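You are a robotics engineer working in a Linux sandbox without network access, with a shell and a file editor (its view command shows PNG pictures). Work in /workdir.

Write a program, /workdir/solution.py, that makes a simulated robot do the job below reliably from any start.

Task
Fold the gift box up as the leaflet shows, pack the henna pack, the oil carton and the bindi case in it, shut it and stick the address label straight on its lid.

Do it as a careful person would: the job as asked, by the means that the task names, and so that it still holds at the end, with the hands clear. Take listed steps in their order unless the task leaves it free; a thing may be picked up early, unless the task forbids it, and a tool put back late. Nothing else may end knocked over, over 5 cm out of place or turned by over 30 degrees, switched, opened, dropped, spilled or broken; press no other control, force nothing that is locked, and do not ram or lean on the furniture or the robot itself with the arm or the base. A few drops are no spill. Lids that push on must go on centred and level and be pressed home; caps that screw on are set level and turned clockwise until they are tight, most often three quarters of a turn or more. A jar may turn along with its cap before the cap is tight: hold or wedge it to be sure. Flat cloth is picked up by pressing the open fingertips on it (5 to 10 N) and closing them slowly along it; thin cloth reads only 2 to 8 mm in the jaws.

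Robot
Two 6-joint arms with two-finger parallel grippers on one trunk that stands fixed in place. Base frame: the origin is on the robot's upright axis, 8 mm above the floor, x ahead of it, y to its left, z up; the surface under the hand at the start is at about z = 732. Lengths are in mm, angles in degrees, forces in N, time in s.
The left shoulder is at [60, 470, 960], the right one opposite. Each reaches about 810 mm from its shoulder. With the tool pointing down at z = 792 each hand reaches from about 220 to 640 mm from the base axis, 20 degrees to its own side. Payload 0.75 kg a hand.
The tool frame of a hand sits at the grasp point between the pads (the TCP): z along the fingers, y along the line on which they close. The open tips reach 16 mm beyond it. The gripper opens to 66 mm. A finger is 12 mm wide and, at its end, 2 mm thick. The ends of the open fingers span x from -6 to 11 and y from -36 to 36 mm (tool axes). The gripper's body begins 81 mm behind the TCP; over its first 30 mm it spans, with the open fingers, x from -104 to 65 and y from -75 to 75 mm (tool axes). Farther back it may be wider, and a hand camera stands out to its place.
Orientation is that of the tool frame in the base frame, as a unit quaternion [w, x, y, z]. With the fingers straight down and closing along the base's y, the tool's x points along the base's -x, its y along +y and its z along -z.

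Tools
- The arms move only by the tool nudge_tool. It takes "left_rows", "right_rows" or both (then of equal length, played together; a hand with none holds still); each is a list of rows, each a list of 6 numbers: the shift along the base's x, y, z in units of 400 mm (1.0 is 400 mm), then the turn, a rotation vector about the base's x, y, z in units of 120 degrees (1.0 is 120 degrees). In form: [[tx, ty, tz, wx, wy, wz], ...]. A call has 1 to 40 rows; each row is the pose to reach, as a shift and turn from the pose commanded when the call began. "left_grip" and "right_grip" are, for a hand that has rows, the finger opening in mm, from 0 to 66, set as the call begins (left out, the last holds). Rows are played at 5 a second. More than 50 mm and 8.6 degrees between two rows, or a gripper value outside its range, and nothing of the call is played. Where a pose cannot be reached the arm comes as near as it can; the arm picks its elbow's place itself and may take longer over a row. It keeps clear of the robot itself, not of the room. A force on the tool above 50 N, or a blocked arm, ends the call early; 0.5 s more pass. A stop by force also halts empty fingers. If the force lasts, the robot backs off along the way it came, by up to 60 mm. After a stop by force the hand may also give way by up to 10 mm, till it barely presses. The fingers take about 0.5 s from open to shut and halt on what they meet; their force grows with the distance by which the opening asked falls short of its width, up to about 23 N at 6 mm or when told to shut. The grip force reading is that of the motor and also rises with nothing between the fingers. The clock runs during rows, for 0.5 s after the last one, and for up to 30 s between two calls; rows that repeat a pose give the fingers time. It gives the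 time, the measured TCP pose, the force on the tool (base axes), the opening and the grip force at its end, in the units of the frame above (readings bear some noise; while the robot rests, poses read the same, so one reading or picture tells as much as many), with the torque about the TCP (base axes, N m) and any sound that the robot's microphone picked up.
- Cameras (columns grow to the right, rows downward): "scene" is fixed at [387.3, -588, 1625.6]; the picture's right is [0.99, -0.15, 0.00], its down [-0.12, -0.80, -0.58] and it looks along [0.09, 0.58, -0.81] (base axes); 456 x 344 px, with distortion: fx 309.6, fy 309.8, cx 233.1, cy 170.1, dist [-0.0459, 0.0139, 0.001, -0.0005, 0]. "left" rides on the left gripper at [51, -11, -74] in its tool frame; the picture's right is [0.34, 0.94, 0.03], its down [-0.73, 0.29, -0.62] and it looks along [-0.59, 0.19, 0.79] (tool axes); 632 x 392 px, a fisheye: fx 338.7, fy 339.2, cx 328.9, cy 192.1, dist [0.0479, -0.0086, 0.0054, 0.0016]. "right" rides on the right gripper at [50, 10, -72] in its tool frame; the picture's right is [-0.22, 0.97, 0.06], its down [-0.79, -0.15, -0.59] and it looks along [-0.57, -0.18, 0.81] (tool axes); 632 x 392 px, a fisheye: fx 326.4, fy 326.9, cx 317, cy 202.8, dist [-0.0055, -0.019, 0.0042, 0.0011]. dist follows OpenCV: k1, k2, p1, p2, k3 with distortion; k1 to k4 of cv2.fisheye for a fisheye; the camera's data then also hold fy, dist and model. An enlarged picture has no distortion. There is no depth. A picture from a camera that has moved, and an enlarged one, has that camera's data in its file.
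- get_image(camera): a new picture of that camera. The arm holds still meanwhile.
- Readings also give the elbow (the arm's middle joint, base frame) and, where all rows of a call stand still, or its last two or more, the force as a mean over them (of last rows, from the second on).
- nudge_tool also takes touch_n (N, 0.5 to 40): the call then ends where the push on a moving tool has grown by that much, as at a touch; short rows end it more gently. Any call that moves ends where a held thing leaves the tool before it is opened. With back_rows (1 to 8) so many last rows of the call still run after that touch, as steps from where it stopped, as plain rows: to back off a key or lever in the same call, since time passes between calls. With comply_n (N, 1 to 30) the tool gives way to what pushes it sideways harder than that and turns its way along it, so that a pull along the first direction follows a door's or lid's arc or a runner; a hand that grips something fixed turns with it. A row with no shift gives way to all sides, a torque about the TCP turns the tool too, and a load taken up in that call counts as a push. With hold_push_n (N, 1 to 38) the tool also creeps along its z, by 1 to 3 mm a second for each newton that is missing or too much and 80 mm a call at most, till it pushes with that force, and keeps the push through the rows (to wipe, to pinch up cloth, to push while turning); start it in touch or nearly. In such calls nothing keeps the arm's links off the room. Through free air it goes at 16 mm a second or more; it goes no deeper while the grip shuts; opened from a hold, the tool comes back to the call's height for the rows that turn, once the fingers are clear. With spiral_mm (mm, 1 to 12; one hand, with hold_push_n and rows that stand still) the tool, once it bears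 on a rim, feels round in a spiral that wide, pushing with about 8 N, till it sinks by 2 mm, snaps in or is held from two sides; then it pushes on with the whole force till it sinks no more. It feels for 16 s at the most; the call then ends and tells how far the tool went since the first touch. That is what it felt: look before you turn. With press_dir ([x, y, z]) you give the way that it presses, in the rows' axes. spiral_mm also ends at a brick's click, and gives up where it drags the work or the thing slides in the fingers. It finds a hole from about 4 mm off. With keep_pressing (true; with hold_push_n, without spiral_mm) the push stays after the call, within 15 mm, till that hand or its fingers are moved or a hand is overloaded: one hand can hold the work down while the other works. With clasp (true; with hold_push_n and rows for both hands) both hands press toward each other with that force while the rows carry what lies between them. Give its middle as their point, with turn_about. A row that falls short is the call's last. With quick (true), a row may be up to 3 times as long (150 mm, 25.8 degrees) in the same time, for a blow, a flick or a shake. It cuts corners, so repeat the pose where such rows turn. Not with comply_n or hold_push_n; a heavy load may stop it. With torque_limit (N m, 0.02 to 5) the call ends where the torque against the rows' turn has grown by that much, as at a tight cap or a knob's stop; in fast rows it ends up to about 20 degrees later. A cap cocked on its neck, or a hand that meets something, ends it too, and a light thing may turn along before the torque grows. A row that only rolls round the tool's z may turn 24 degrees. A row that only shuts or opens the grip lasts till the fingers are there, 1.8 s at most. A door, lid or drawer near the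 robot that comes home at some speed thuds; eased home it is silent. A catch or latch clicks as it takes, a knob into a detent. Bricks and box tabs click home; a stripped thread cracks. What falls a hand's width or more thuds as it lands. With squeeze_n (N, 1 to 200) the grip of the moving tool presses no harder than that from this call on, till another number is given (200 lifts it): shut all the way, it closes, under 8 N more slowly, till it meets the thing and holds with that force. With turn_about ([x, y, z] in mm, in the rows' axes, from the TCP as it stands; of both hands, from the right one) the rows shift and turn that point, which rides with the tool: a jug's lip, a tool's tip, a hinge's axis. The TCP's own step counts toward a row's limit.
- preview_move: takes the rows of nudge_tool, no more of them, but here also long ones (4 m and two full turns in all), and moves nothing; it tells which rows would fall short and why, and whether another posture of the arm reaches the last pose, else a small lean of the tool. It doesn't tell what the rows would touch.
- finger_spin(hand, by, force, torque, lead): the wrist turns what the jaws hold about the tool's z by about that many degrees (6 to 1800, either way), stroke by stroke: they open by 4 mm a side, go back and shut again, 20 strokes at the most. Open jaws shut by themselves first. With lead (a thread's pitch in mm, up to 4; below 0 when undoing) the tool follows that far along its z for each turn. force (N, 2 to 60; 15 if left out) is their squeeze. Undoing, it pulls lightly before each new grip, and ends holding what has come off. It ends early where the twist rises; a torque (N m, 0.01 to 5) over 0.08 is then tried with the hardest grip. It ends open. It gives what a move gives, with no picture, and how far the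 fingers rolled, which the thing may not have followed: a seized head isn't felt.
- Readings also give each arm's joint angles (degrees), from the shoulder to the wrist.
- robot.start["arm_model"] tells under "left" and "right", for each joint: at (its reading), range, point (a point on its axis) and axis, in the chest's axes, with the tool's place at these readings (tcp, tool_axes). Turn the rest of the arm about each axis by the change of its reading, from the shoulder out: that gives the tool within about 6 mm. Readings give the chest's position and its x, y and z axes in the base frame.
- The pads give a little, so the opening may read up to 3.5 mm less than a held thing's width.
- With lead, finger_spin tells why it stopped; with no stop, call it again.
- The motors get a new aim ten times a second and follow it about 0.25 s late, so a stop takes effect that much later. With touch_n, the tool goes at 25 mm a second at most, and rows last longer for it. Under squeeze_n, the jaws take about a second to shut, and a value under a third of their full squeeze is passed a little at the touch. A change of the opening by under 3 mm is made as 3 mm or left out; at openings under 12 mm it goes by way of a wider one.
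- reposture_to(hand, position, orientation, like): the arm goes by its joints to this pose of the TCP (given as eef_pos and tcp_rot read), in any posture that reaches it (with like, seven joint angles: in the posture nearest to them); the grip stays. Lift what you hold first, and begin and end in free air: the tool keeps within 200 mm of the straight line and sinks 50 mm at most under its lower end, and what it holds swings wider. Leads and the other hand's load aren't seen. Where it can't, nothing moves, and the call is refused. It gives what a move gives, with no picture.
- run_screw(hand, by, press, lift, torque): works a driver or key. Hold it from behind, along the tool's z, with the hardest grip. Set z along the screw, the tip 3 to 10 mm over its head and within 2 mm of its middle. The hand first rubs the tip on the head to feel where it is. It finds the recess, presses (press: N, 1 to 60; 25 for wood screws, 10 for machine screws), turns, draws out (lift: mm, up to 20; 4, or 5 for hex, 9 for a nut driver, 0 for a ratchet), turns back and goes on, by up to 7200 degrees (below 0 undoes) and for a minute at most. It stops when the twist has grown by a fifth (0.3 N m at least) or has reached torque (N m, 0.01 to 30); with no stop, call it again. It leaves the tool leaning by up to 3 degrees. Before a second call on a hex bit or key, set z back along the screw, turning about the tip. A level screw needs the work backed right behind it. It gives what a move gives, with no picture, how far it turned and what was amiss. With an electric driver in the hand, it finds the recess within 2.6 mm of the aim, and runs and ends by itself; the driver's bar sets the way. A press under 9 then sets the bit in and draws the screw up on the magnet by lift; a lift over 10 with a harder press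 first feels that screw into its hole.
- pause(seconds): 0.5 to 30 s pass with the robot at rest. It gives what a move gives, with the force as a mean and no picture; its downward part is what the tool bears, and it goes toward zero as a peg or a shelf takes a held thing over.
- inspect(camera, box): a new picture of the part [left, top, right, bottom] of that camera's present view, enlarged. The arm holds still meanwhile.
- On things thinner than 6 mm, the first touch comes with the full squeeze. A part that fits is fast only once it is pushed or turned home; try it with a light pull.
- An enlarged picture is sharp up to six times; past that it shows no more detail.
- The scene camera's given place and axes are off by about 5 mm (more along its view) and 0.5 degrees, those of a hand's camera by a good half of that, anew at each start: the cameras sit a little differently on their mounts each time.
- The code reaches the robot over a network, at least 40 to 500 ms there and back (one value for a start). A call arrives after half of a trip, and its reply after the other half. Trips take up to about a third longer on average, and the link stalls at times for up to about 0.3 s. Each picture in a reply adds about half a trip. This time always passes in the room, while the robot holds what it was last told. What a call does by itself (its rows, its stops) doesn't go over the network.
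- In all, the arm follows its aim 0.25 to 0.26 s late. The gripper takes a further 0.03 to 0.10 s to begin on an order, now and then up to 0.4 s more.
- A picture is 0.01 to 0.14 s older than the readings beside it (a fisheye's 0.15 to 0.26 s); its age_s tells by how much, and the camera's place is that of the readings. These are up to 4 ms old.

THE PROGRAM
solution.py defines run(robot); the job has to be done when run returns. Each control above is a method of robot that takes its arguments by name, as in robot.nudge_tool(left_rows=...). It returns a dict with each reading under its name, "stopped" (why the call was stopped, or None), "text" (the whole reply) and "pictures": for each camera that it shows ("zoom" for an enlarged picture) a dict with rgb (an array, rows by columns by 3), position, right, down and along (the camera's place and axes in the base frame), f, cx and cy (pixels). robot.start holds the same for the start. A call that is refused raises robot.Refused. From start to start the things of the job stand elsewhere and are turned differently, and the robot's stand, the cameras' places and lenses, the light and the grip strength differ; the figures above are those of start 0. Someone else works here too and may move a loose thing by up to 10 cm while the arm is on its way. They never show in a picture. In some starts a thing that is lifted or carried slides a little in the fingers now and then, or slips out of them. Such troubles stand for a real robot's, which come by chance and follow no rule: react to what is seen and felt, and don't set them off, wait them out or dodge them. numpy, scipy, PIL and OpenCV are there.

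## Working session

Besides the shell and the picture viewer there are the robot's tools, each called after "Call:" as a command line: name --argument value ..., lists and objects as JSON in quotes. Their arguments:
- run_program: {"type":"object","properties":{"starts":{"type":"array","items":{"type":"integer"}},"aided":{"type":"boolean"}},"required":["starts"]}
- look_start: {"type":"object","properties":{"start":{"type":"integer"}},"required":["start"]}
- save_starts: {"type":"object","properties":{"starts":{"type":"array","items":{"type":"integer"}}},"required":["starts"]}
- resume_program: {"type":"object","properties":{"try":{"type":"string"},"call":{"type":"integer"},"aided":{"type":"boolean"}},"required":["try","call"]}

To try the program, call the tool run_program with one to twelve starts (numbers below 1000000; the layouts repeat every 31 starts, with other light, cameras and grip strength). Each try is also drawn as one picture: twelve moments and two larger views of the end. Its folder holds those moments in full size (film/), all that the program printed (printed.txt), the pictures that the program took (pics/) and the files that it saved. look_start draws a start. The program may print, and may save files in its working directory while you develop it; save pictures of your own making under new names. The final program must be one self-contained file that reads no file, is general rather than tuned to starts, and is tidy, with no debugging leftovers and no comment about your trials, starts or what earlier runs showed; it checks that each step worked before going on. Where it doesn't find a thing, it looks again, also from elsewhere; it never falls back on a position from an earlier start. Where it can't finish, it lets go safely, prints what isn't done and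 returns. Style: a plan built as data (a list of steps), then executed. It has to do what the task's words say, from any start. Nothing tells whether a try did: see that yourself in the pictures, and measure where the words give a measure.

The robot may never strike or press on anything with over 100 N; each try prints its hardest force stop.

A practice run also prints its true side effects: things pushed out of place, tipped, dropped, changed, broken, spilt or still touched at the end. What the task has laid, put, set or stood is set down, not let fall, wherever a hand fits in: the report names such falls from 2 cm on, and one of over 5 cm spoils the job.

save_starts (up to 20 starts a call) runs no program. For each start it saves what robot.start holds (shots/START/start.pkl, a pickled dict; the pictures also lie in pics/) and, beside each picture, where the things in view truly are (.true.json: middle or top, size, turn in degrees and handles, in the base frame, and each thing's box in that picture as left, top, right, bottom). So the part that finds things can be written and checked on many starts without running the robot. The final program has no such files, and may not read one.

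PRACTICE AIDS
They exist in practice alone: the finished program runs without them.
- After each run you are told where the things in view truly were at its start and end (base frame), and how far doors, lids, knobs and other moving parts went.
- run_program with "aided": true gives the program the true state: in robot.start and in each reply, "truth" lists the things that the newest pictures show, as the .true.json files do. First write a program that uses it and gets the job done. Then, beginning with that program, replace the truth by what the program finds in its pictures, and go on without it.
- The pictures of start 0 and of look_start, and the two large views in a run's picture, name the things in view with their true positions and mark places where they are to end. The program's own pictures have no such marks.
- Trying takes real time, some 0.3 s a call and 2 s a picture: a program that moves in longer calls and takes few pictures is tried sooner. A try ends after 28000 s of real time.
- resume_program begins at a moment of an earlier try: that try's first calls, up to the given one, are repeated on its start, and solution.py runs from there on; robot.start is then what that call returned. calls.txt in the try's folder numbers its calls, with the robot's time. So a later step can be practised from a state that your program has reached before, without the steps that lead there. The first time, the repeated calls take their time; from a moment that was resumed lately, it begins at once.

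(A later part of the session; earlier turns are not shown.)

Call:
run_program --starts '[39,40,46,43,45,49,50,62,63,64,65,75]' --aided true

```text
start 39: the program ran to its end; ended at 610 s after 278 calls; force stops 0; side effects: none; picture: runs/090_start39/film.png
truly, at the start (base frame, mm): gift box middle [335.0, 2.0, 751.0], turned -88.0 degrees; henna pack middle [397.0, 277.0, 766.0], turned -52.0 degrees; gift box inside top [339.0, 2.0, 752.0], turned -88.0 degrees; oil carton middle [489.0, 335.0, 768.0], turned 27.0 degrees; bindi case middle [554.0, 380.0, 765.0], turned 37.0 degrees; address label middle [341.0, -351.0, 825.0], turned -93.0 degrees; gift box right outer wall middle [339.0, -113.0, 751.0], turned to -0.0 degrees (shut 90.0, open 0.0); gift box right back ear middle [415.0, -103.0, 751.0], turned to 0.0 degrees (shut 90.0, open 0.0); gift box back wall middle [413.0, 4.0, 751.0], turned to -0.0 degrees (shut 90.0, open 0.0); gift box right wall top middle [340.0, -143.0, 751.0], turned to -0.0 degrees (shut 90.0, open 0.0); gift box right front ear middle [262.0, -108.0, 751.0], turned to -0.0 degrees (shut 90.0, open 0.0); gift box front wall middle [257.0, -1.0, 751.0], turned to 0.0 degrees (shut 90.0, open 0.0); gift box right inner wall middle [341.0, -172.0, 751.0], turned to -0.0 degrees (shut 90.0, open 0.0); gift box right lid wing middle [493.0, -90.0, 751.0], turned to 0.0 degrees (shut 90.0, open 0.0); gift box lid middle [489.0, 7.0, 751.0], turned to -0.0 degrees (shut 90.0, open 0.0); gift box left outer wall middle [331.0, 117.0, 751.0], turned to -0.0 degrees (shut 90.0, open 0.0)
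truly, at the end (base frame, mm): gift box middle [360.0, 17.0, 751.0], turned -103.0 degrees; henna pack middle [403.0, 276.0, 766.0], turned -50.0 degrees; gift box inside top [364.0, 16.0, 752.0], turned -103.0 degrees; oil carton middle [493.0, 336.0, 768.0], turned 29.0 degrees; bindi case middle [557.0, 383.0, 765.0], turned 39.0 degrees; gift box left front ear middle [329.0, 134.0, 776.0], turned to -0.9 degrees (shut 90.0, open 0.0); gift box left inner wall middle [398.0, 187.0, 752.0], turned to 0.1 degrees (shut 90.0, open 0.0); gift box right inner wall middle [322.0, -153.0, 751.0], turned to -0.0 degrees (shut 90.0, open 0.0); gift box left wall top middle [391.0, 159.0, 751.0], turned to 0.2 degrees (shut 90.0, open 0.0); gift box right wall top middle [329.0, -124.0, 751.0], turned to 0.1 degrees (shut 90.0, open 0.0); gift box right front ear middle [282.0, -75.0, 776.0], turned to -0.9 degrees (shut 90.0, open 0.0); gift box right outer wall middle [335.0, -95.0, 751.0], turned to 0.3 degrees (shut 90.0, open 0.0); gift box left outer wall middle [385.0, 129.0, 751.0], turned to 0.3 degrees (shut 90.0, open 0.0); gift box right back ear middle [412.0, -104.0, 751.0], turned to 0.0 degrees (shut 90.0, open 0.0); gift box left back ear middle [458.0, 105.0, 751.0], turned to 0.1 degrees (shut 90.0, open 0.0); gift box front wall middle [306.0, 29.0, 777.0], turned to 80.9 degrees (shut 90.0, open 0.0)
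truly, parts that move: gift box right outer wall turns from 90 (shut) to 0 (open) degrees: -0 at the start, -0 to 0.3 on the way, 0.3 at the end; gift box right back ear turns from 90 (shut) to 0 (open) degrees: 0 at the start, 0 to 0.1 on the way, 0 at the end; gift box back wall turns from 90 (shut) to 0 (open) degrees: -0 at the start, -0 to 1.3 on the way, 0.4 at the end; gift box right wall top turns from 90 (shut) to 0 (open) degrees: -0 at the start, -0 to 0.1 on the way, 0.1 at the end; gift box right front ear turns from 90 (shut) to 0 (open) degrees: -0 at the start, -5.1 to -0 on the way, -0.9 at the end; gift box front wall turns from 90 (shut) to 0 (open) degrees: 0 at the start, 0 to 137.1 on the way, 80.9 at the end; gift box right inner wall turns from 90 (shut) to 0 (open) degrees: -0 at the start, -0 to -0 on the way, -0 at the end; gift box right lid wing turns from 90 (shut) to 0 (open) degrees: 0 at the start, 0 to 1.2 on the way, 1.2 at the end
Trouble at 'make room to fold': the box does not look as it should.
FAILED 6 its check failed

start 40: the program ran to its end; ended at 1576 s after 665 calls; force stops 0; side effects: none; picture: runs/090_start40/film.png
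truly, at the start (base frame, mm): gift box middle [356.0, 79.0, 750.0], turned -119.0 degrees; henna pack middle [260.0, 308.0, 765.0], turned -14.0 degrees; gift box inside top [360.0, 77.0, 752.0], turned -119.0 degrees; oil carton middle [314.0, 393.0, 767.0], turned -103.0 degrees; bindi case middle [326.0, 472.0, 764.0], turned -25.0 degrees; address label middle [417.0, -300.0, 824.0], turned -65.0 degrees; gift box right front ear middle [238.0, 22.0, 750.0], turned to -0.0 degrees (shut 90.0, open 0.0); gift box right outer wall middle [301.0, -22.0, 750.0], turned to -0.0 degrees (shut 90.0, open 0.0); gift box right wall top middle [287.0, -48.0, 750.0], turned to -0.0 degrees (shut 90.0, open 0.0); gift box front wall middle [288.0, 116.0, 750.0], turned to 0.0 degrees (shut 90.0, open 0.0); gift box right inner wall middle [273.0, -73.0, 750.0], turned to 0.0 degrees (shut 90.0, open 0.0); gift box right back ear middle [372.0, -52.0, 750.0], turned to 0.0 degrees (shut 90.0, open 0.0); gift box back wall middle [425.0, 42.0, 750.0], turned to -0.0 degrees (shut 90.0, open 0.0); gift box left front ear middle [340.0, 210.0, 750.0], turned to -0.0 degrees (shut 90.0, open 0.0); gift box right lid wing middle [447.0, -80.0, 750.0], turned to 0.0 degrees (shut 90.0, open 0.0); gift box left outer wall middle [411.0, 180.0, 750.0], turned to -0.0 degrees (shut 90.0, open 0.0)
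truly, at the end (base frame, mm): gift box inside top [381.0, 2.0, 752.0], turned -91.0 degrees; address label middle [377.0, 3.0, 803.0], turned -91.0 degrees; gift board middle [287.0, 398.0, 752.0], turned 172.0 degrees; label feeder middle [457.0, -281.0, 786.0], turned -65.0 degrees; gift box right wall top middle [375.0, -83.0, 804.0], turned to 84.4 degrees (shut 90.0, open 0.0); gift box left wall top middle [379.0, 87.0, 803.0], turned to 94.9 degrees (shut 90.0, open 0.0); gift box right outer wall middle [375.0, -86.0, 777.0], turned to 89.5 degrees (shut 90.0, open 0.0); gift box left outer wall middle [379.0, 91.0, 777.0], turned to 89.5 degrees (shut 90.0, open 0.0); gift box right inner wall middle [376.0, -79.0, 778.0], turned to 94.8 degrees (shut 90.0, open 0.0); gift box right lid wing middle [376.0, -75.0, 782.0], turned to 88.8 degrees (shut 90.0, open 0.0); gift box left inner wall middle [379.0, 83.0, 777.0], turned to 84.3 degrees (shut 90.0, open 0.0); gift box lid middle [378.0, 2.0, 801.0], turned to 91.5 degrees (shut 90.0, open 0.0); gift box front wall middle [325.0, 3.0, 776.0], turned to 89.3 degrees (shut 90.0, open 0.0); gift box tuck flap middle [328.0, 3.0, 776.0], turned to 88.0 degrees (shut 90.0, open 0.0)
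truly, parts that move: gift box right front ear turns from 90 (shut) to 0 (open) degrees: -0 at the start, -5.8 to 160.8 on the way, 89.4 at the end; gift box right outer wall turns from 90 (shut) to 0 (open) degrees: -0 at the start, -0 to 91.9 on the way, 89.5 at the end; gift box right wall top turns from 90 (shut) to 0 (open) degrees: -0 at the start, -0.5 to 98.2 on the way, 84.4 at the end; gift box front wall turns from 90 (shut) to 0 (open) degrees: 0 at the start, 0 to 137.4 on the way, 89.3 at the end; gift box right inner wall turns from 90 (shut) to 0 (open) degrees: 0 at the start, 0 to 110.8 on the way, 94.8 at the end; gift box right back ear turns from 90 (shut) to 0 (open) degrees: 0 at the start, -5.8 to 150.7 on the way, 89.4 at the end; gift box back wall turns from 90 (shut) to 0 (open) degrees: -0 at the start, -0 to 110.3 on the way, 91.2 at the end; gift box left front ear turns from 90 (shut) to 0 (open) degrees: -0 at the start, -5.8 to 157.5 on the way, 89.4 at the end
OK

start 46: the program ran to its end; ended at 1332 s after 620 calls; force stops 0; side effects: none; picture: runs/090_start46/film.png
truly, at the start (base frame, mm): gift box middle [342.0, -157.0, 739.0], turned -71.0 degrees; henna pack middle [603.0, 229.0, 754.0], turned -87.0 degrees; gift box inside top [346.0, -155.0, 741.0], turned -71.0 degrees; oil carton middle [532.0, 176.0, 758.0], turned -164.0 degrees; bindi case middle [452.0, 160.0, 754.0], turned -164.0 degrees; address label middle [273.0, -430.0, 813.0], turned -88.0 degrees; gift box left inner wall middle [284.0, 7.0, 739.0], turned to -0.0 degrees (shut 90.0, open 0.0); gift box left wall top middle [294.0, -20.0, 739.0], turned to -0.0 degrees (shut 90.0, open 0.0); gift box left back ear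 middle [379.0, -30.0, 739.0], turned to 0.0 degrees (shut 90.0, open 0.0); gift box left outer wall middle [304.0, -48.0, 739.0], turned to -0.0 degrees (shut 90.0, open 0.0); gift box right outer wall middle [380.0, -265.0, 739.0], turned to -0.0 degrees (shut 90.0, open 0.0); gift box left lid wing middle [457.0, -14.0, 739.0], turned to 0.0 degrees (shut 90.0, open 0.0); gift box right front ear middle [305.0, -283.0, 739.0], turned to -0.0 degrees (shut 90.0, open 0.0); gift box right wall top middle [390.0, -293.0, 739.0], turned to -0.0 degrees (shut 90.0, open 0.0); gift box front wall middle [269.0, -182.0, 739.0], turned to 0.0 degrees (shut 90.0, open 0.0); gift box right inner wall middle [400.0, -321.0, 739.0], turned to -0.0 degrees (shut 90.0, open 0.0)
truly, at the end (base frame, mm): address label middle [273.0, -430.0, 813.0], turned -88.0 degrees; gift box left wall top middle [384.0, 80.0, 792.0], turned to 89.1 degrees (shut 90.0, open 0.0); gift box right wall top middle [385.0, -91.0, 793.0], turned to 85.5 degrees (shut 90.0, open 0.0); gift box left outer wall middle [384.0, 83.0, 766.0], turned to 89.5 degrees (shut 90.0, open 0.0); gift box right outer wall middle [385.0, -94.0, 766.0], turned to 89.5 degrees (shut 90.0, open 0.0); gift box right front ear middle [356.0, -91.0, 765.0], turned to 89.4 degrees (shut 90.0, open 0.0); gift box left lid wing middle [385.0, 72.0, 771.0], turned to 88.8 degrees (shut 90.0, open 0.0); gift box left inner wall middle [384.0, 76.0, 767.0], turned to 90.1 degrees (shut 90.0, open 0.0); gift box right inner wall middle [385.0, -87.0, 767.0], turned to 93.7 degrees (shut 90.0, open 0.0); gift box right lid wing middle [386.0, -83.0, 771.0], turned to 88.8 degrees (shut 90.0, open 0.0); gift box lid middle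 [385.0, -6.0, 790.0], turned to 91.4 degrees (shut 90.0, open 0.0); gift board middle [535.0, 198.0, 742.0], turned -60.0 degrees; gift box tuck flap middle [336.0, -6.0, 765.0], turned to 88.0 degrees (shut 90.0, open 0.0); gift box front wall middle [333.0, -6.0, 766.0], turned to 89.3 degrees (shut 90.0, open 0.0); gift box back wall middle [436.0, -5.0, 766.0], turned to 91.1 degrees (shut 90.0, open 0.0); label feeder middle [316.0, -429.0, 775.0], turned -88.0 degrees
truly, parts that move: gift box left inner wall turns from 90 (shut) to 0 (open) degrees: -0 at the start, -0 to 112 on the way, 90.1 at the end; gift box left wall top turns from 90 (shut) to 0 (open) degrees: -0 at the start, -0.6 to 98.7 on the way, 89.1 at the end; gift box left back ear turns from 90 (shut) to 0 (open) degrees: 0 at the start, -5.7 to 152.1 on the way, 89.4 at the end; gift box left outer wall turns from 90 (shut) to 0 (open) degrees: -0 at the start, -0.2 to 90.5 on the way, 89.5 at the end; gift box right outer wall turns from 90 (shut) to 0 (open) degrees: -0 at the start, -0 to 91.3 on the way, 89.5 at the end; gift box left lid wing turns from 90 (shut) to 0 (open) degrees: 0 at the start, -23.6 to 142.2 on the way, 88.8 at the end; gift box right front ear turns from 90 (shut) to 0 (open) degrees: -0 at the start, -5.6 to 159.3 on the way, 89.4 at the end; gift box right wall top turns from 90 (shut) to 0 (open) degrees: -0 at the start, -0 to 98.5 on the way, 85.5 at the end
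Trouble at 'shut the lid': something in the box keeps the lid from closing.
FAILED 24 its check failed

start 43: the program ran to its end; ended at 1428 s after 632 calls; force stops 0; side effects: none; picture: runs/090_start43/film.png
truly, at the start (base frame, mm): gift box middle [324.0, -16.0, 744.0], turned -91.0 degrees; henna pack middle [565.0, 366.0, 758.0], turned 132.0 degrees; gift box inside top [328.0, -16.0, 745.0], turned -91.0 degrees; oil carton middle [484.0, 341.0, 762.0], turned -70.0 degrees; bindi case middle [451.0, 245.0, 758.0], turned -143.0 degrees; address label middle [367.0, -391.0, 818.0], turned -120.0 degrees; gift box right outer wall middle [322.0, -131.0, 744.0], turned to -0.0 degrees (shut 90.0, open 0.0); gift box back wall middle [402.0, -17.0, 744.0], turned to -0.0 degrees (shut 90.0, open 0.0); gift box right back ear middle [399.0, -124.0, 744.0], turned to 0.0 degrees (shut 90.0, open 0.0); gift box right wall top middle [322.0, -160.0, 744.0], turned to -0.0 degrees (shut 90.0, open 0.0); gift box right front ear middle [246.0, -122.0, 744.0], turned to -0.0 degrees (shut 90.0, open 0.0); gift box front wall middle [246.0, -15.0, 744.0], turned to 0.0 degrees (shut 90.0, open 0.0); gift box right inner wall middle [321.0, -189.0, 744.0], turned to -0.0 degrees (shut 90.0, open 0.0); gift box right lid wing middle [478.0, -114.0, 744.0], turned to 0.0 degrees (shut 90.0, open 0.0); gift box lid middle [478.0, -18.0, 744.0], turned to -0.0 degrees (shut 90.0, open 0.0); gift box left outer wall middle [325.0, 99.0, 744.0], turned to -0.0 degrees (shut 90.0, open 0.0)
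truly, at the end (base frame, mm): gift box middle [376.0, 5.0, 744.0], turned -94.0 degrees; address label middle [379.0, 8.0, 796.0], turned -94.0 degrees; label feeder middle [405.0, -413.0, 780.0], turned -120.0 degrees; gift board middle [501.0, 317.0, 746.0], turned -43.0 degrees; gift box left wall top middle [383.0, 90.0, 797.0], turned to 83.8 degrees (shut 90.0, open 0.0); gift box right wall top middle [370.0, -80.0, 797.0], turned to 94.9 degrees (shut 90.0, open 0.0); gift box right outer wall middle [370.0, -84.0, 771.0], turned to 89.5 degrees (shut 90.0, open 0.0); gift box left outer wall middle [383.0, 93.0, 771.0], turned to 89.5 degrees (shut 90.0, open 0.0); gift box right front ear middle [341.0, -78.0, 769.0], turned to 89.4 degrees (shut 90.0, open 0.0); gift box left inner wall middle [382.0, 86.0, 772.0], turned to 95.4 degrees (shut 90.0, open 0.0); gift box right inner wall middle [371.0, -76.0, 771.0], turned to 84.3 degrees (shut 90.0, open 0.0); gift box right lid wing middle [372.0, -73.0, 775.0], turned to 88.8 degrees (shut 90.0, open 0.0); gift box left lid wing middle [383.0, 82.0, 775.0], turned to 88.8 degrees (shut 90.0, open 0.0); gift box lid middle [377.0, 5.0, 795.0], turned to 91.5 degrees (shut 90.0, open 0.0); gift box front wall middle [325.0, 8.0, 770.0], turned to 89.3 degrees (shut 90.0, open 0.0); gift box tuck flap middle [328.0, 8.0, 769.0], turned to 88.0 degrees (shut 90.0, open 0.0)
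truly, parts that move: gift box right outer wall turns from 90 (shut) to 0 (open) degrees: -0 at the start, -1.1 to 91.5 on the way, 89.5 at the end; gift box back wall turns from 90 (shut) to 0 (open) degrees: -0 at the start, -0 to 109.1 on the way, 91.2 at the end; gift box right back ear turns from 90 (shut) to 0 (open) degrees: 0 at the start, -1 to 150 on the way, 89.4 at the end; gift box right wall top turns from 90 (shut) to 0 (open) degrees: -0 at the start, -0.3 to 99 on the way, 94.9 at the end; gift box right front ear turns from 90 (shut) to 0 (open) degrees: -0 at the start, -2 to 160.2 on the way, 89.4 at the end; gift box front wall turns from 90 (shut) to 0 (open) degrees: 0 at the start, 0 to 135.4 on the way, 89.3 at the end; gift box right inner wall turns from 90 (shut) to 0 (open) degrees: -0 at the start, -0.1 to 109.7 on the way, 84.3 at the end; gift box right lid wing turns from 90 (shut) to 0 (open) degrees: 0 at the start, -0.7 to 147.5 on the way, 88.8 at the end
OK

start 45: the program ran to its end; ended at 863 s after 379 calls; force stops 0; side effects: none; picture: runs/090_start45/film.png
truly, at the start (base frame, mm): gift box middle [341.0, -29.0, 750.0], turned -71.0 degrees; henna pack middle [282.0, 467.0, 766.0], turned 71.0 degrees; gift box inside top [345.0, -28.0, 752.0], turned -71.0 degrees; oil carton middle [354.0, 431.0, 768.0], turned -33.0 degrees; bindi case middle [417.0, 366.0, 764.0], turned -45.0 degrees; address label middle [436.0, -293.0, 824.0], turned -54.0 degrees; gift box back wall middle [415.0, -4.0, 750.0], turned to -0.0 degrees (shut 90.0, open 0.0); gift box front wall middle [268.0, -54.0, 750.0], turned to 0.0 degrees (shut 90.0, open 0.0); gift box left outer wall middle [304.0,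 80.0, 750.0], turned to -0.0 degrees (shut 90.0, open 0.0); gift box left back ear middle [379.0, 97.0, 750.0], turned to 0.0 degrees (shut 90.0, open 0.0); gift box right outer wall middle [378.0, -138.0, 750.0], turned to -0.0 degrees (shut 90.0, open 0.0); gift box right back ear middle [448.0, -105.0, 750.0], turned to 0.0 degrees (shut 90.0, open 0.0); gift box left front ear middle [234.0, 48.0, 750.0], turned to -0.0 degrees (shut 90.0, open 0.0); gift box left wall top middle [294.0, 108.0, 750.0], turned to -0.0 degrees (shut 90.0, open 0.0); gift box lid middle [487.0, 21.0, 750.0], turned to -0.0 degrees (shut 90.0, open 0.0); gift box right front ear middle [303.0, -155.0, 750.0], turned to -0.0 degrees (shut 90.0, open 0.0)
truly, at the end (base frame, mm): gift box middle [384.0, 60.0, 804.0], turned -56.0 degrees; henna pack middle [282.0, 467.0, 766.0], turned 71.0 degrees; gift box inside top [386.0, 61.0, 800.0], turned -56.0 degrees; oil carton middle [354.0, 431.0, 768.0], turned -33.0 degrees; bindi case middle [417.0, 366.0, 764.0], turned -45.0 degrees; address label middle [436.0, -293.0, 824.0], turned -54.0 degrees; gift box left wall top middle [355.0, 184.0, 803.0], turned to 56.2 degrees (shut 90.0, open 0.0); gift box left front ear middle [356.0, 145.0, 833.0], turned to 88.1 degrees (shut 90.0, open 0.0); gift box left inner wall middle [376.0, 166.0, 804.0], turned to 62.7 degrees (shut 90.0, open 0.0); gift box left outer wall middle [343.0, 159.0, 802.0], turned to 52.7 degrees (shut 90.0, open 0.0); gift box left lid wing middle [419.0, 198.0, 751.0], turned to 0.0 degrees (shut 90.0, open 0.0); gift box front wall middle [403.0, 75.0, 857.0], turned to 88.6 degrees (shut 90.0, open 0.0); gift box right outer wall middle [456.0, 2.0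, 808.0], turned to 89.5 degrees (shut 90.0, open 0.0); gift box right inner wall middle [453.0, 8.0, 807.0], turned to 96.0 degrees (shut 90.0, open 0.0); label feeder middle [472.0, -267.0, 786.0], turned -54.0 degrees; gift box lid middle [472.0, 118.0, 754.0], turned to -0.7 degrees (shut 90.0, open 0.0)
truly, parts that move: gift box back wall turns from 90 (shut) to 0 (open) degrees: -0 at the start, -0 to 111.2 on the way, 88.7 at the end; gift box front wall turns from 90 (shut) to 0 (open) degrees: 0 at the start, 0 to 135.9 on the way, 88.6 at the end; gift box left outer wall turns from 90 (shut) to 0 (open) degrees: -0 at the start, -0 to 90.5 on the way, 52.7 at the end; gift box left back ear turns from 90 (shut) to 0 (open) degrees: 0 at the start, -1 to 154.7 on the way, 88.2 at the end; gift box right outer wall turns from 90 (shut) to 0 (open) degrees: -0 at the start, -0 to 92.4 on the way, 89.5 at the end; gift box right back ear turns from 90 (shut) to 0 (open) degrees: 0 at the start, -5.3 to 150.8 on the way, 89.4 at the end; gift box left front ear turns from 90 (shut) to 0 (open) degrees: -0 at the start, -2.9 to 154.6 on the way, 88.1 at the end; gift box left wall top turns from 90 (shut) to 0 (open) degrees: -0 at the start, -0 to 98.5 on the way, 56.2 at the end
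FAILED 15 the box does not look as it should

start 49: the program ran to its end; ended at 1551 s after 649 calls; force stops 0; side effects: none; picture: runs/090_start49/film.png
truly, at the start (base frame, mm): gift box middle [298.0, 14.0, 740.0], turned -89.0 degrees; henna pack middle [296.0, 433.0, 755.0], turned 36.0 degrees; gift box inside top [302.0, 14.0, 742.0], turned -89.0 degrees; oil carton middle [356.0, 362.0, 758.0], turned 63.0 degrees; bindi case middle [404.0, 317.0, 754.0], turned 154.0 degrees; address label middle [414.0, -299.0, 814.0], turned -68.0 degrees; gift box front wall middle [221.0, 14.0, 740.0], turned to 0.0 degrees (shut 90.0, open 0.0); gift box back wall middle [377.0, 15.0, 740.0], turned to -0.0 degrees (shut 90.0, open 0.0); gift box right outer wall middle [300.0, -101.0, 740.0], turned to -0.0 degrees (shut 90.0, open 0.0); gift box right front ear middle [223.0, -94.0, 740.0], turned to -0.0 degrees (shut 90.0, open 0.0); gift box left outer wall middle [297.0, 129.0, 740.0], turned to -0.0 degrees (shut 90.0, open 0.0); gift box right back ear middle [376.0, -92.0, 740.0], turned to 0.0 degrees (shut 90.0, open 0.0); gift box right wall top middle [300.0, -130.0, 740.0], turned to -0.0 degrees (shut 90.0, open 0.0); gift box left front ear middle [221.0, 121.0, 740.0], turned to -0.0 degrees (shut 90.0, open 0.0); gift box left back ear middle [374.0, 122.0, 740.0], turned to 0.0 degrees (shut 90.0, open 0.0); gift box left wall top middle [297.0, 159.0, 740.0], turned to -0.0 degrees (shut 90.0, open 0.0)
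truly, at the end (base frame, mm): address label middle [382.0, -2.0, 793.0], turned -89.0 degrees; gift board middle [345.0, 367.0, 743.0], turned 42.0 degrees; label feeder middle [454.0, -282.0, 776.0], turned -68.0 degrees; gift box right wall top middle [382.0, -86.0, 794.0], turned to 84.6 degrees (shut 90.0, open 0.0); gift box left wall top middle [380.0, 85.0, 793.0], turned to 94.5 degrees (shut 90.0, open 0.0); gift box right outer wall middle [382.0, -89.0, 767.0], turned to 89.5 degrees (shut 90.0, open 0.0); gift box right inner wall middle [382.0, -82.0, 768.0], turned to 94.6 degrees (shut 90.0, open 0.0); gift box right lid wing middle [382.0, -78.0, 772.0], turned to 88.8 degrees (shut 90.0, open 0.0); gift box left outer wall middle [380.0, 88.0, 767.0], turned to 89.5 degrees (shut 90.0, open 0.0); gift box left front ear middle [351.0, 84.0, 766.0], turned to 89.4 degrees (shut 90.0, open 0.0); gift box left inner wall middle [380.0, 81.0, 767.0], turned to 84.7 degrees (shut 90.0, open 0.0); gift box left lid wing middle [381.0, 77.0, 772.0], turned to 88.8 degrees (shut 90.0, open 0.0); gift box lid middle [381.0, -1.0, 791.0], turned to 91.5 degrees (shut 90.0, open 0.0); gift box front wall middle [329.0, -1.0, 767.0], turned to 89.3 degrees (shut 90.0, open 0.0)
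truly, parts that move: gift box front wall turns from 90 (shut) to 0 (open) degrees: 0 at the start, 0 to 137.8 on the way, 89.3 at the end; gift box back wall turns from 90 (shut) to 0 (open) degrees: -0 at the start, -0 to 111.4 on the way, 91.1 at the end; gift box right outer wall turns from 90 (shut) to 0 (open) degrees: -0 at the start, -0.6 to 91.2 on the way, 89.5 at the end; gift box right front ear turns from 90 (shut) to 0 (open) degrees: -0 at the start, -6.5 to 158.1 on the way, 89.4 at the end; gift box left outer wall turns from 90 (shut) to 0 (open) degrees: -0 at the start, -0 to 90.5 on the way, 89.5 at the end; gift box right back ear turns from 90 (shut) to 0 (open) degrees: 0 at the start, -5 to 151.2 on the way, 89.4 at the end; gift box right wall top turns from 90 (shut) to 0 (open) degrees: -0 at the start, -0.5 to 98.7 on the way, 84.6 at the end; gift box left front ear turns from 90 (shut) to 0 (open) degrees: -0 at the start, -6.5 to 153.8 on the way, 89.4 at the end
OK

start 50: the program ran to its end; ended at 1382 s after 630 calls; force stops 0; side effects: none; picture: runs/090_start50/film.png
truly, at the start (base frame, mm): gift box middle [324.0, -14.0, 744.0], turned -90.0 degrees; henna pack middle [424.0, 311.0, 759.0], turned -28.0 degrees; gift box inside top [328.0, -14.0, 746.0], turned -90.0 degrees; oil carton middle [490.0, 350.0, 761.0], turned 65.0 degrees; bindi case middle [550.0, 411.0, 758.0], turned -161.0 degrees; address label middle [443.0, -379.0, 818.0], turned -67.0 degrees; gift box front wall middle [246.0, -14.0, 744.0], turned to 0.0 degrees (shut 90.0, open 0.0); gift box right front ear middle [248.0, -122.0, 744.0], turned to -0.0 degrees (shut 90.0, open 0.0); gift box right outer wall middle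 [325.0, -129.0, 744.0], turned to -0.0 degrees (shut 90.0, open 0.0); gift box right wall top middle [325.0, -159.0, 744.0], turned to -0.0 degrees (shut 90.0, open 0.0); gift box left inner wall middle [323.0, 160.0, 744.0], turned to -0.0 degrees (shut 90.0, open 0.0); gift box left wall top middle [323.0, 131.0, 744.0], turned to -0.0 degrees (shut 90.0, open 0.0); gift box back wall middle [402.0, -13.0, 744.0], turned to -0.0 degrees (shut 90.0, open 0.0); gift box left outer wall middle [323.0, 101.0, 744.0], turned to -0.0 degrees (shut 90.0, open 0.0); gift box right inner wall middle [325.0, -188.0, 744.0], turned to 0.0 degrees (shut 90.0, open 0.0); gift box right back ear middle [402.0, -120.0, 744.0], turned to 0.0 degrees (shut 90.0, open 0.0)
truly, at the end (base frame, mm): gift box middle [376.0, -1.0, 744.0], turned -92.0 degrees; gift box inside top [380.0, -1.0, 746.0], turned -92.0 degrees; address label middle [376.0, 2.0, 797.0], turned -92.0 degrees; label feeder middle [484.0, -362.0, 780.0], turned -67.0 degrees; gift board middle [500.0, 348.0, 747.0], turned 128.0 degrees; gift box left wall top middle [379.0, 85.0, 798.0], turned to 88.1 degrees (shut 90.0, open 0.0); gift box right wall top middle [373.0, -86.0, 797.0], turned to 94.8 degrees (shut 90.0, open 0.0); gift box left outer wall middle [379.0, 88.0, 771.0], turned to 89.5 degrees (shut 90.0, open 0.0); gift box right outer wall middle [373.0, -89.0, 771.0], turned to 89.5 degrees (shut 90.0, open 0.0); gift box left inner wall middle [379.0, 81.0, 772.0], turned to 91.1 degrees (shut 90.0, open 0.0); gift box left lid wing middle [379.0, 76.0, 776.0], turned to 90.4 degrees (shut 90.0, open 0.0); gift box right inner wall middle [373.0, -82.0, 771.0], turned to 84.4 degrees (shut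 90.0, open 0.0); gift box right lid wing middle [374.0, -78.0, 776.0], turned to 88.8 degrees (shut 90.0, open 0.0); gift box lid middle [376.0, -1.0, 795.0], turned to 91.5 degrees (shut 90.0, open 0.0); gift box front wall middle [324.0, 1.0, 771.0], turned to 89.3 degrees (shut 90.0, open 0.0); gift box tuck flap middle [327.0, 1.0, 770.0], turned to 88.0 degrees (shut 90.0, open 0.0)
truly, parts that move: gift box front wall turns from 90 (shut) to 0 (open) degrees: 0 at the start, 0 to 136.7 on the way, 89.3 at the end; gift box right front ear turns from 90 (shut) to 0 (open) degrees: -0 at the start, -4.3 to 159.3 on the way, 89.4 at the end; gift box right outer wall turns from 90 (shut) to 0 (open) degrees: -0 at the start, -0.1 to 91.5 on the way, 89.5 at the end; gift box right wall top turns from 90 (shut) to 0 (open) degrees: -0 at the start, -0 to 98.8 on the way, 94.8 at the end; gift box left inner wall turns from 90 (shut) to 0 (open) degrees: -0 at the start, -0 to 110.9 on the way, 91.1 at the end; gift box left wall top turns from 90 (shut) to 0 (open) degrees: -0 at the start, -0.5 to 98.7 on the way, 88.1 at the end; gift box back wall turns from 90 (shut) to 0 (open) degrees: -0 at the start, -0 to 111.3 on the way, 91.2 at the end; gift box left outer wall turns from 90 (shut) to 0 (open) degrees: -0 at the start, -0.1 to 90.5 on the way, 89.5 at the end
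OK

start 62: the program ran to its end; ended at 1359 s after 645 calls; force stops 0; side effects: none; picture: runs/090_start62/film.png
truly, at the start (base frame, mm): gift box middle [367.0, 45.0, 734.0], turned -72.0 degrees; henna pack middle [540.0, 341.0, 749.0], turned 67.0 degrees; gift box inside top [371.0, 46.0, 735.0], turned -72.0 degrees; oil carton middle [470.0, 352.0, 752.0], turned 85.0 degrees; bindi case middle [412.0, 369.0, 748.0], turned 121.0 degrees; address label middle [425.0, -357.0, 808.0], turned -62.0 degrees; gift board middle [478.0, 366.0, 736.0], turned -102.0 degrees; gift box right front ear middle [326.0, -80.0, 734.0], turned to -0.0 degrees (shut 90.0, open 0.0); gift box right outer wall middle [402.0, -65.0, 734.0], turned to -0.0 degrees (shut 90.0, open 0.0); gift box right wall top middle [411.0, -93.0, 734.0], turned to -0.0 degrees (shut 90.0, open 0.0); gift box front wall middle [293.0, 22.0, 734.0], turned to 0.0 degrees (shut 90.0, open 0.0); gift box right inner wall middle [419.0, -121.0, 734.0], turned to -0.0 degrees (shut 90.0, open 0.0); gift box left lid wing middle [486.0, 183.0, 734.0], turned to 0.0 degrees (shut 90.0, open 0.0); gift box right back ear middle [472.0, -34.0, 734.0], turned to 0.0 degrees (shut 90.0, open 0.0); gift box back wall middle [441.0, 69.0, 734.0], turned to -0.0 degrees (shut 90.0, open 0.0); gift box left back ear middle [407.0, 170.0, 734.0], turned to 0.0 degrees (shut 90.0, open 0.0)
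truly, at the end (base frame, mm): address label middle [394.0, 38.0, 786.0], turned -87.0 degrees; label feeder middle [464.0, -336.0, 770.0], turned -62.0 degrees; gift board middle [478.0, 366.0, 736.0], turned -102.0 degrees; gift box left wall top middle [386.0, 122.0, 787.0], turned to 82.5 degrees (shut 90.0, open 0.0); gift box left outer wall middle [386.0, 125.0, 761.0], turned to 89.5 degrees (shut 90.0, open 0.0); gift box left front ear middle [357.0, 120.0, 759.0], turned to 89.4 degrees (shut 90.0, open 0.0); gift box left inner wall middle [387.0, 118.0, 762.0], turned to 96.6 degrees (shut 90.0, open 0.0); gift box left lid wing middle [388.0, 113.0, 765.0], turned to 92.0 degrees (shut 90.0, open 0.0); gift box left back ear middle [415.0, 123.0, 759.0], turned to 89.5 degrees (shut 90.0, open 0.0); gift box right wall top middle [394.0, -49.0, 787.0], turned to 91.9 degrees (shut 90.0, open 0.0); gift box right outer wall middle [395.0, -52.0, 761.0], turned to 89.5 degrees (shut 90.0, open 0.0); gift box lid middle [391.0, 37.0, 785.0], turned to 91.5 degrees (shut 90.0, open 0.0); gift box right inner wall middle [394.0, -45.0, 761.0], turned to 87.3 degrees (shut 90.0, open 0.0); gift box right lid wing middle [395.0, -41.0, 765.0], turned to 88.8 degrees (shut 90.0, open 0.0); gift box front wall middle [339.0, 34.0, 760.0], turned to 89.3 degrees (shut 90.0, open 0.0); gift box tuck flap middle [342.0, 34.0, 759.0], turned to 88.0 degrees (shut 90.0, open 0.0)
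truly, parts that move: gift box right front ear turns from 90 (shut) to 0 (open) degrees: -0 at the start, -4.7 to 159.2 on the way, 89.6 at the end; gift box right outer wall turns from 90 (shut) to 0 (open) degrees: -0 at the start, -1.3 to 91.5 on the way, 89.5 at the end; gift box right wall top turns from 90 (shut) to 0 (open) degrees: -0 at the start, -0.5 to 98 on the way, 91.9 at the end; gift box front wall turns from 90 (shut) to 0 (open) degrees: 0 at the start, 0 to 136.9 on the way, 89.3 at the end; gift box right inner wall turns from 90 (shut) to 0 (open) degrees: -0 at the start, -0 to 109.8 on the way, 87.3 at the end; gift box left lid wing turns from 90 (shut) to 0 (open) degrees: 0 at the start, -0.3 to 154.7 on the way, 92 at the end; gift box right back ear turns from 90 (shut) to 0 (open) degrees: 0 at the start, -6.2 to 151.2 on the way, 89.4 at the end; gift box back wall turns from 90 (shut) to 0 (open) degrees: -0 at the start, -0 to 110.3 on the way, 91.2 at the end
OK

start 63: the program ran to its end; ended at 1420 s after 657 calls; force stops 0; side effects: none; picture: runs/090_start63/film.png
truly, at the start (base frame, mm): gift box middle [384.0, 35.0, 745.0], turned -93.0 degrees; henna pack middle [612.0, 349.0, 759.0], turned 135.0 degrees; gift box inside top [388.0, 34.0, 746.0], turned -93.0 degrees; oil carton middle [575.0, 295.0, 761.0], turned 101.0 degrees; bindi case middle [510.0, 272.0, 759.0], turned 57.0 degrees; address label middle [411.0, -401.0, 818.0], turned -70.0 degrees; gift box right wall top middle [376.0, -110.0, 745.0], turned to -0.0 degrees (shut 90.0, open 0.0); gift box right front ear middle [301.0, -68.0, 745.0], turned to -0.0 degrees (shut 90.0, open 0.0); gift box right inner wall middle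 [374.0, -139.0, 745.0], turned to -0.0 degrees (shut 90.0, open 0.0); gift box right outer wall middle [377.0, -80.0, 745.0], turned to -0.0 degrees (shut 90.0, open 0.0); gift box right back ear middle [454.0, -77.0, 745.0], turned to 0.0 degrees (shut 90.0, open 0.0); gift box left inner wall middle [394.0, 208.0, 745.0], turned to -0.0 degrees (shut 90.0, open 0.0); gift box front wall middle [306.0, 39.0, 745.0], turned to 0.0 degrees (shut 90.0, open 0.0); gift box left wall top middle [392.0, 179.0, 745.0], turned to -0.0 degrees (shut 90.0, open 0.0); gift box left outer wall middle [390.0, 149.0, 745.0], turned to -0.0 degrees (shut 90.0, open 0.0); gift box back wall middle [462.0, 30.0, 745.0], turned to -0.0 degrees (shut 90.0, open 0.0)
truly, at the end (base frame, mm): address label middle [386.0, -1.0, 797.0], turned -91.0 degrees; label feeder middle [452.0, -387.0, 781.0], turned -70.0 degrees; gift board middle [561.0, 313.0, 747.0], turned -58.0 degrees; gift box right wall top middle [385.0, -88.0, 798.0], turned to 86.2 degrees (shut 90.0, open 0.0); gift box left wall top middle [386.0, 83.0, 797.0], turned to 94.8 degrees (shut 90.0, open 0.0); gift box right outer wall middle [384.0, -91.0, 771.0], turned to 89.5 degrees (shut 90.0, open 0.0); gift box left outer wall middle [386.0, 86.0, 771.0], turned to 89.5 degrees (shut 90.0, open 0.0); gift box right inner wall middle [385.0, -84.0, 772.0], turned to 93.0 degrees (shut 90.0, open 0.0); gift box right lid wing middle [385.0, -80.0, 776.0], turned to 88.8 degrees (shut 90.0, open 0.0); gift box left inner wall middle [386.0, 79.0, 771.0], turned to 84.4 degrees (shut 90.0, open 0.0); gift box left lid wing middle [386.0, 75.0, 776.0], turned to 88.8 degrees (shut 90.0, open 0.0); gift box lid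 middle [386.0, -2.0, 795.0], turned to 91.5 degrees (shut 90.0, open 0.0)
truly, parts that move: gift box right wall top turns from 90 (shut) to 0 (open) degrees: -0 at the start, -0 to 99.1 on the way, 86.2 at the end; gift box right front ear turns from 90 (shut) to 0 (open) degrees: -0 at the start, -6 to 155 on the way, 89.4 at the end; gift box right inner wall turns from 90 (shut) to 0 (open) degrees: -0 at the start, -0 to 113.2 on the way, 93 at the end; gift box right outer wall turns from 90 (shut) to 0 (open) degrees: -0 at the start, -0 to 91 on the way, 89.5 at the end; gift box right back ear turns from 90 (shut) to 0 (open) degrees: 0 at the start, -1 to 154.3 on the way, 89.4 at the end; gift box left inner wall turns from 90 (shut) to 0 (open) degrees: -0 at the start, -0 to 113.5 on the way, 84.4 at the end; gift box front wall turns from 90 (shut) to 0 (open) degrees: 0 at the start, 0 to 137.6 on the way, 89.3 at the end; gift box left wall top turns from 90 (shut) to 0 (open) degrees: -0 at the start, -0.6 to 99.2 on the way, 94.8 at the end
OK

start 64: the program ran to its end; ended at 1627 s after 646 calls; force stops 0; side effects: none; picture: runs/090_start64/film.png
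truly, at the start (base frame, mm): gift box middle [312.0, -44.0, 734.0], turned -92.0 degrees; henna pack middle [542.0, 218.0, 749.0], turned 53.0 degrees; gift box inside top [316.0, -44.0, 736.0], turned -92.0 degrees; oil carton middle [458.0, 249.0, 752.0], turned 137.0 degrees; bindi case middle [383.0, 272.0, 748.0], turned -21.0 degrees; address label middle [319.0, -390.0, 808.0], turned -98.0 degrees; gift board middle [457.0, 234.0, 737.0], turned -110.0 degrees; gift box left inner wall middle [319.0, 129.0, 734.0], turned to -0.0 degrees (shut 90.0, open 0.0); gift box left wall top middle [318.0, 100.0, 734.0], turned to -0.0 degrees (shut 90.0, open 0.0); gift box left back ear middle [393.0, 60.0, 734.0], turned to 0.0 degrees (shut 90.0, open 0.0); gift box left outer wall middle [317.0, 71.0, 734.0], turned to -0.0 degrees (shut 90.0, open 0.0); gift box left lid wing middle [471.0, 46.0, 734.0], turned to 0.0 degrees (shut 90.0, open 0.0); gift box left front ear middle [240.0, 66.0, 734.0], turned to -0.0 degrees (shut 90.0, open 0.0); gift box front wall middle [235.0, -42.0, 734.0], turned to 0.0 degrees (shut 90.0, open 0.0); gift box right outer wall middle [308.0, -159.0, 734.0], turned to -0.0 degrees (shut 90.0, open 0.0); gift box right front ear middle [232.0, -149.0, 734.0], turned to -0.0 degrees (shut 90.0, open 0.0)
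truly, at the end (base frame, mm): gift box middle [392.0, 0.0, 734.0], turned -91.0 degrees; address label middle [394.0, 2.0, 787.0], turned -90.0 degrees; label feeder middle [363.0, -396.0, 770.0], turned -98.0 degrees; gift board middle [457.0, 234.0, 737.0], turned -110.0 degrees; gift box right wall top middle [391.0, -85.0, 787.0], turned to 93.6 degrees (shut 90.0, open 0.0); gift box left wall top middle [394.0, 85.0, 788.0], turned to 82.8 degrees (shut 90.0, open 0.0); gift box right outer wall middle [391.0, -88.0, 761.0], turned to 89.5 degrees (shut 90.0, open 0.0); gift box right front ear middle [361.0, -84.0, 760.0], turned to 89.4 degrees (shut 90.0, open 0.0); gift box left outer wall middle [394.0, 89.0, 761.0], turned to 89.5 degrees (shut 90.0, open 0.0); gift box right inner wall middle [391.0, -81.0, 761.0], turned to 85.6 degrees (shut 90.0, open 0.0); gift box right lid wing middle [391.0, -77.0, 766.0], turned to 88.8 degrees (shut 90.0, open 0.0); gift box left inner wall middle [393.0, 82.0, 762.0], turned to 96.4 degrees (shut 90.0, open 0.0); gift box left lid wing middle [394.0, 78.0, 766.0], turned to 88.8 degrees (shut 90.0, open 0.0); gift box lid middle [393.0, 0.0, 785.0], turned to 91.5 degrees (shut 90.0, open 0.0)
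truly, parts that move: gift box left inner wall turns from 90 (shut) to 0 (open) degrees: -0 at the start, -0 to 111.8 on the way, 96.4 at the end; gift box left wall top turns from 90 (shut) to 0 (open) degrees: -0 at the start, -0.6 to 98.5 on the way, 82.8 at the end; gift box left back ear turns from 90 (shut) to 0 (open) degrees: 0 at the start, -5.6 to 151 on the way, 89.5 at the end; gift box left outer wall turns from 90 (shut) to 0 (open) degrees: -0 at the start, -0 to 90.5 on the way, 89.5 at the end; gift box left lid wing turns from 90 (shut) to 0 (open) degrees: 0 at the start, -15.6 to 144.3 on the way, 88.8 at the end; gift box left front ear turns from 90 (shut) to 0 (open) degrees: -0 at the start, -5 to 161.1 on the way, 89.4 at the end; gift box front wall turns from 90 (shut) to 0 (open) degrees: 0 at the start, 0 to 137 on the way, 89.3 at the end; gift box right outer wall turns from 90 (shut) to 0 (open) degrees: -0 at the start, -0.2 to 91.3 on the way, 89.5 at the end
OK

start 65: the program ran to its end; ended at 358 s after 180 calls; force stops 6, the hardest at 51 N; side effects: none; picture: runs/090_start65/film.png
truly, at the start (base frame, mm): gift box middle [294.0, -52.0, 746.0], turned -97.0 degrees; henna pack middle [625.0, 145.0, 761.0], turned -146.0 degrees; gift box inside top [298.0, -52.0, 748.0], turned -97.0 degrees; oil carton middle [584.0, 219.0, 764.0], turned 1.0 degrees; bindi case middle [530.0, 274.0, 760.0], turned -108.0 degrees; address label middle [296.0, -378.0, 820.0], turned -118.0 degrees; gift box right back ear middle [358.0, -167.0, 746.0], turned to 0.0 degrees (shut 90.0, open 0.0); gift box right outer wall middle [281.0, -166.0, 746.0], turned to -0.0 degrees (shut 90.0, open 0.0); gift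 box right wall top middle [277.0, -196.0, 746.0], turned to -0.0 degrees (shut 90.0, open 0.0); gift box back wall middle [372.0, -61.0, 746.0], turned to -0.0 degrees (shut 90.0, open 0.0); gift box left inner wall middle [314.0, 121.0, 746.0], turned to -0.0 degrees (shut 90.0, open 0.0); gift box left wall top middle [311.0, 92.0, 746.0], turned to -0.0 degrees (shut 90.0, open 0.0); gift box right inner wall middle [274.0, -225.0, 746.0], turned to -0.0 degrees (shut 90.0, open 0.0); gift box right lid wing middle [437.0, -166.0, 746.0], turned to 0.0 degrees (shut 90.0, open 0.0); gift box left outer wall middle [308.0, 62.0, 746.0], turned to -0.0 degrees (shut 90.0, open 0.0); gift box right front ear middle [206.0, -150.0, 746.0], turned to -0.0 degrees (shut 90.0, open 0.0)
truly, at the end (base frame, mm): gift box middle [303.0, -51.0, 746.0], turned -98.0 degrees; henna pack middle [625.0, 145.0, 761.0], turned -146.0 degrees; gift box inside top [307.0, -51.0, 748.0], turned -98.0 degrees; oil carton middle [584.0, 219.0, 764.0], turned 1.0 degrees; bindi case middle [530.0, 274.0, 760.0], turned -108.0 degrees; address label middle [296.0, -378.0, 820.0], turned -118.0 degrees; gift box right outer wall middle [288.0, -165.0, 746.0], turned to -0.0 degrees (shut 90.0, open 0.0); gift box left back ear middle [393.0, 45.0, 746.0], turned to 0.0 degrees (shut 90.0, open 0.0); gift box left outer wall middle [318.0, 63.0, 746.0], turned to 0.0 degrees (shut 90.0, open 0.0); gift box right back ear middle [365.0, -167.0, 746.0], turned to 0.0 degrees (shut 90.0, open 0.0); gift box right wall top middle [284.0, -194.0, 746.0], turned to 0.5 degrees (shut 90.0, open 0.0); gift box left wall top middle [322.0, 93.0, 746.0], turned to 0.3 degrees (shut 90.0, open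 0.0); gift box left inner wall middle [325.0, 121.0, 746.0], turned to 0.0 degrees (shut 90.0, open 0.0); gift box right inner wall middle [280.0, -223.0, 747.0], turned to 0.0 degrees (shut 90.0, open 0.0); gift box right front ear middle [213.0, -147.0, 746.0], turned to 0.3 degrees (shut 90.0, open 0.0); gift box left front ear middle [241.0, 65.0, 746.0], turned to 0.0 degrees (shut 90.0, open 0.0)
truly, parts that move: gift box right back ear turns from 90 (shut) to 0 (open) degrees: 0 at the start, 0 to 0 on the way, 0 at the end; gift box right outer wall turns from 90 (shut) to 0 (open) degrees: -0 at the start, -0 to -0 on the way, -0 at the end; gift box right wall top turns from 90 (shut) to 0 (open) degrees: -0 at the start, -0 to 0.5 on the way, 0.5 at the end; gift box back wall turns from 90 (shut) to 0 (open) degrees: -0 at the start, -0 to -0 on the way, 0 at the end; gift box left inner wall turns from 90 (shut) to 0 (open) degrees: -0 at the start, -0 to -0 on the way, 0 at the end; gift box left wall top turns from 90 (shut) to 0 (open) degrees: -0 at the start, -0 to 0.3 on the way, 0.3 at the end; gift box right inner wall turns from 90 (shut) to 0 (open) degrees: -0 at the start, -0 to -0 on the way, 0 at the end; gift box right lid wing turns from 90 (shut) to 0 (open) degrees: 0 at the start, 0 to 0 on the way, 0 at the end
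Trouble at 'make room to fold': a hand ran into something.
Trouble at 'make room to fold': a hand ran into something.
Trouble at 'make room to fold': a hand ran into something.
Trouble at 'make room to fold': a hand ran into something.
Trouble at 'make room to fold': a hand ran into something.
Trouble at 'make room to fold': a hand ran into something.
FAILED 3 its check failed

start 75: the program ran to its end; ended at 1530 s after 649 calls; force stops 0; side effects: none; picture: runs/090_start75/film.png
truly, at the start (base frame, mm): gift box middle [376.0, -114.0, 750.0], turned -100.0 degrees; henna pack middle [558.0, 292.0, 764.0], turned 127.0 degrees; gift box inside top [379.0, -115.0, 751.0], turned -100.0 degrees; oil carton middle [492.0, 243.0, 767.0], turned -151.0 degrees; bindi case middle [403.0, 224.0, 763.0], turned -34.0 degrees; address label middle [387.0, -433.0, 823.0], turned -126.0 degrees; gift box right front ear middle [281.0, -206.0, 750.0], turned to -0.0 degrees (shut 90.0, open 0.0); gift box front wall middle [299.0, -100.0, 750.0], turned to 0.0 degrees (shut 90.0, open 0.0); gift box right outer wall middle [355.0, -227.0, 750.0], turned to -0.0 degrees (shut 90.0, open 0.0); gift box right wall top middle [350.0, -257.0, 750.0], turned to -0.0 degrees (shut 90.0, open 0.0); gift box right inner wall middle [345.0, -285.0, 750.0], turned to -0.0 degrees (shut 90.0, open 0.0); gift box right back ear middle [432.0, -233.0, 750.0], turned to 0.0 degrees (shut 90.0, open 0.0); gift box left inner wall middle [406.0, 57.0, 750.0], turned to -0.0 degrees (shut 90.0, open 0.0); gift box back wall middle [452.0, -128.0, 750.0], turned to -0.0 degrees (shut 90.0, open 0.0); gift box left front ear middle [319.0, 5.0, 750.0],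 turned to -0.0 degrees (shut 90.0, open 0.0); gift box left wall top middle [401.0, 28.0, 750.0], turned to -0.0 degrees (shut 90.0, open 0.0)
truly, at the end (base frame, mm): address label middle [392.0, 2.0, 802.0], turned -92.0 degrees; label feeder middle [423.0, -458.0, 786.0], turned -126.0 degrees; gift board middle [479.0, 243.0, 752.0], turned -60.0 degrees; gift box right wall top middle [389.0, -87.0, 802.0], turned to 94.8 degrees (shut 90.0, open 0.0); gift box left wall top middle [393.0, 84.0, 803.0], turned to 83.3 degrees (shut 90.0, open 0.0); gift box right outer wall middle [389.0, -90.0, 776.0], turned to 89.5 degrees (shut 90.0, open 0.0); gift box left outer wall middle [394.0, 87.0, 776.0], turned to 89.5 degrees (shut 90.0, open 0.0); gift box right inner wall middle [389.0, -83.0, 776.0], turned to 84.4 degrees (shut 90.0, open 0.0); gift box right lid wing middle [390.0, -79.0, 781.0], turned to 88.8 degrees (shut 90.0, open 0.0); gift box left inner wall middle [393.0, 80.0, 778.0], turned to 95.8 degrees (shut 90.0, open 0.0); gift box lid middle [392.0, -1.0, 800.0], turned to 91.5 degrees (shut 90.0, open 0.0)
truly, parts that move: gift box right front ear turns from 90 (shut) to 0 (open) degrees: -0 at the start, -4.7 to 155.9 on the way, 89.4 at the end; gift box front wall turns from 90 (shut) to 0 (open) degrees: 0 at the start, 0 to 136.9 on the way, 89.3 at the end; gift box right outer wall turns from 90 (shut) to 0 (open) degrees: -0 at the start, -0 to 90.9 on the way, 89.5 at the end; gift box right wall top turns from 90 (shut) to 0 (open) degrees: -0 at the start, -0 to 98.6 on the way, 94.8 at the end; gift box right inner wall turns from 90 (shut) to 0 (open) degrees: -0 at the start, -0 to 114.5 on the way, 84.4 at the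 end; gift box right back ear turns from 90 (shut) to 0 (open) degrees: 0 at the start, -1 to 153.7 on the way, 89.4 at the end; gift box left inner wall turns from 90 (shut) to 0 (open) degrees: -0 at the start, -0 to 112.5 on the way, 95.8 at the end; gift box back wall turns from 90 (shut) to 0 (open) degrees: -0 at the start, -0 to 110.1 on the way, 91.1 at the end
OK
```

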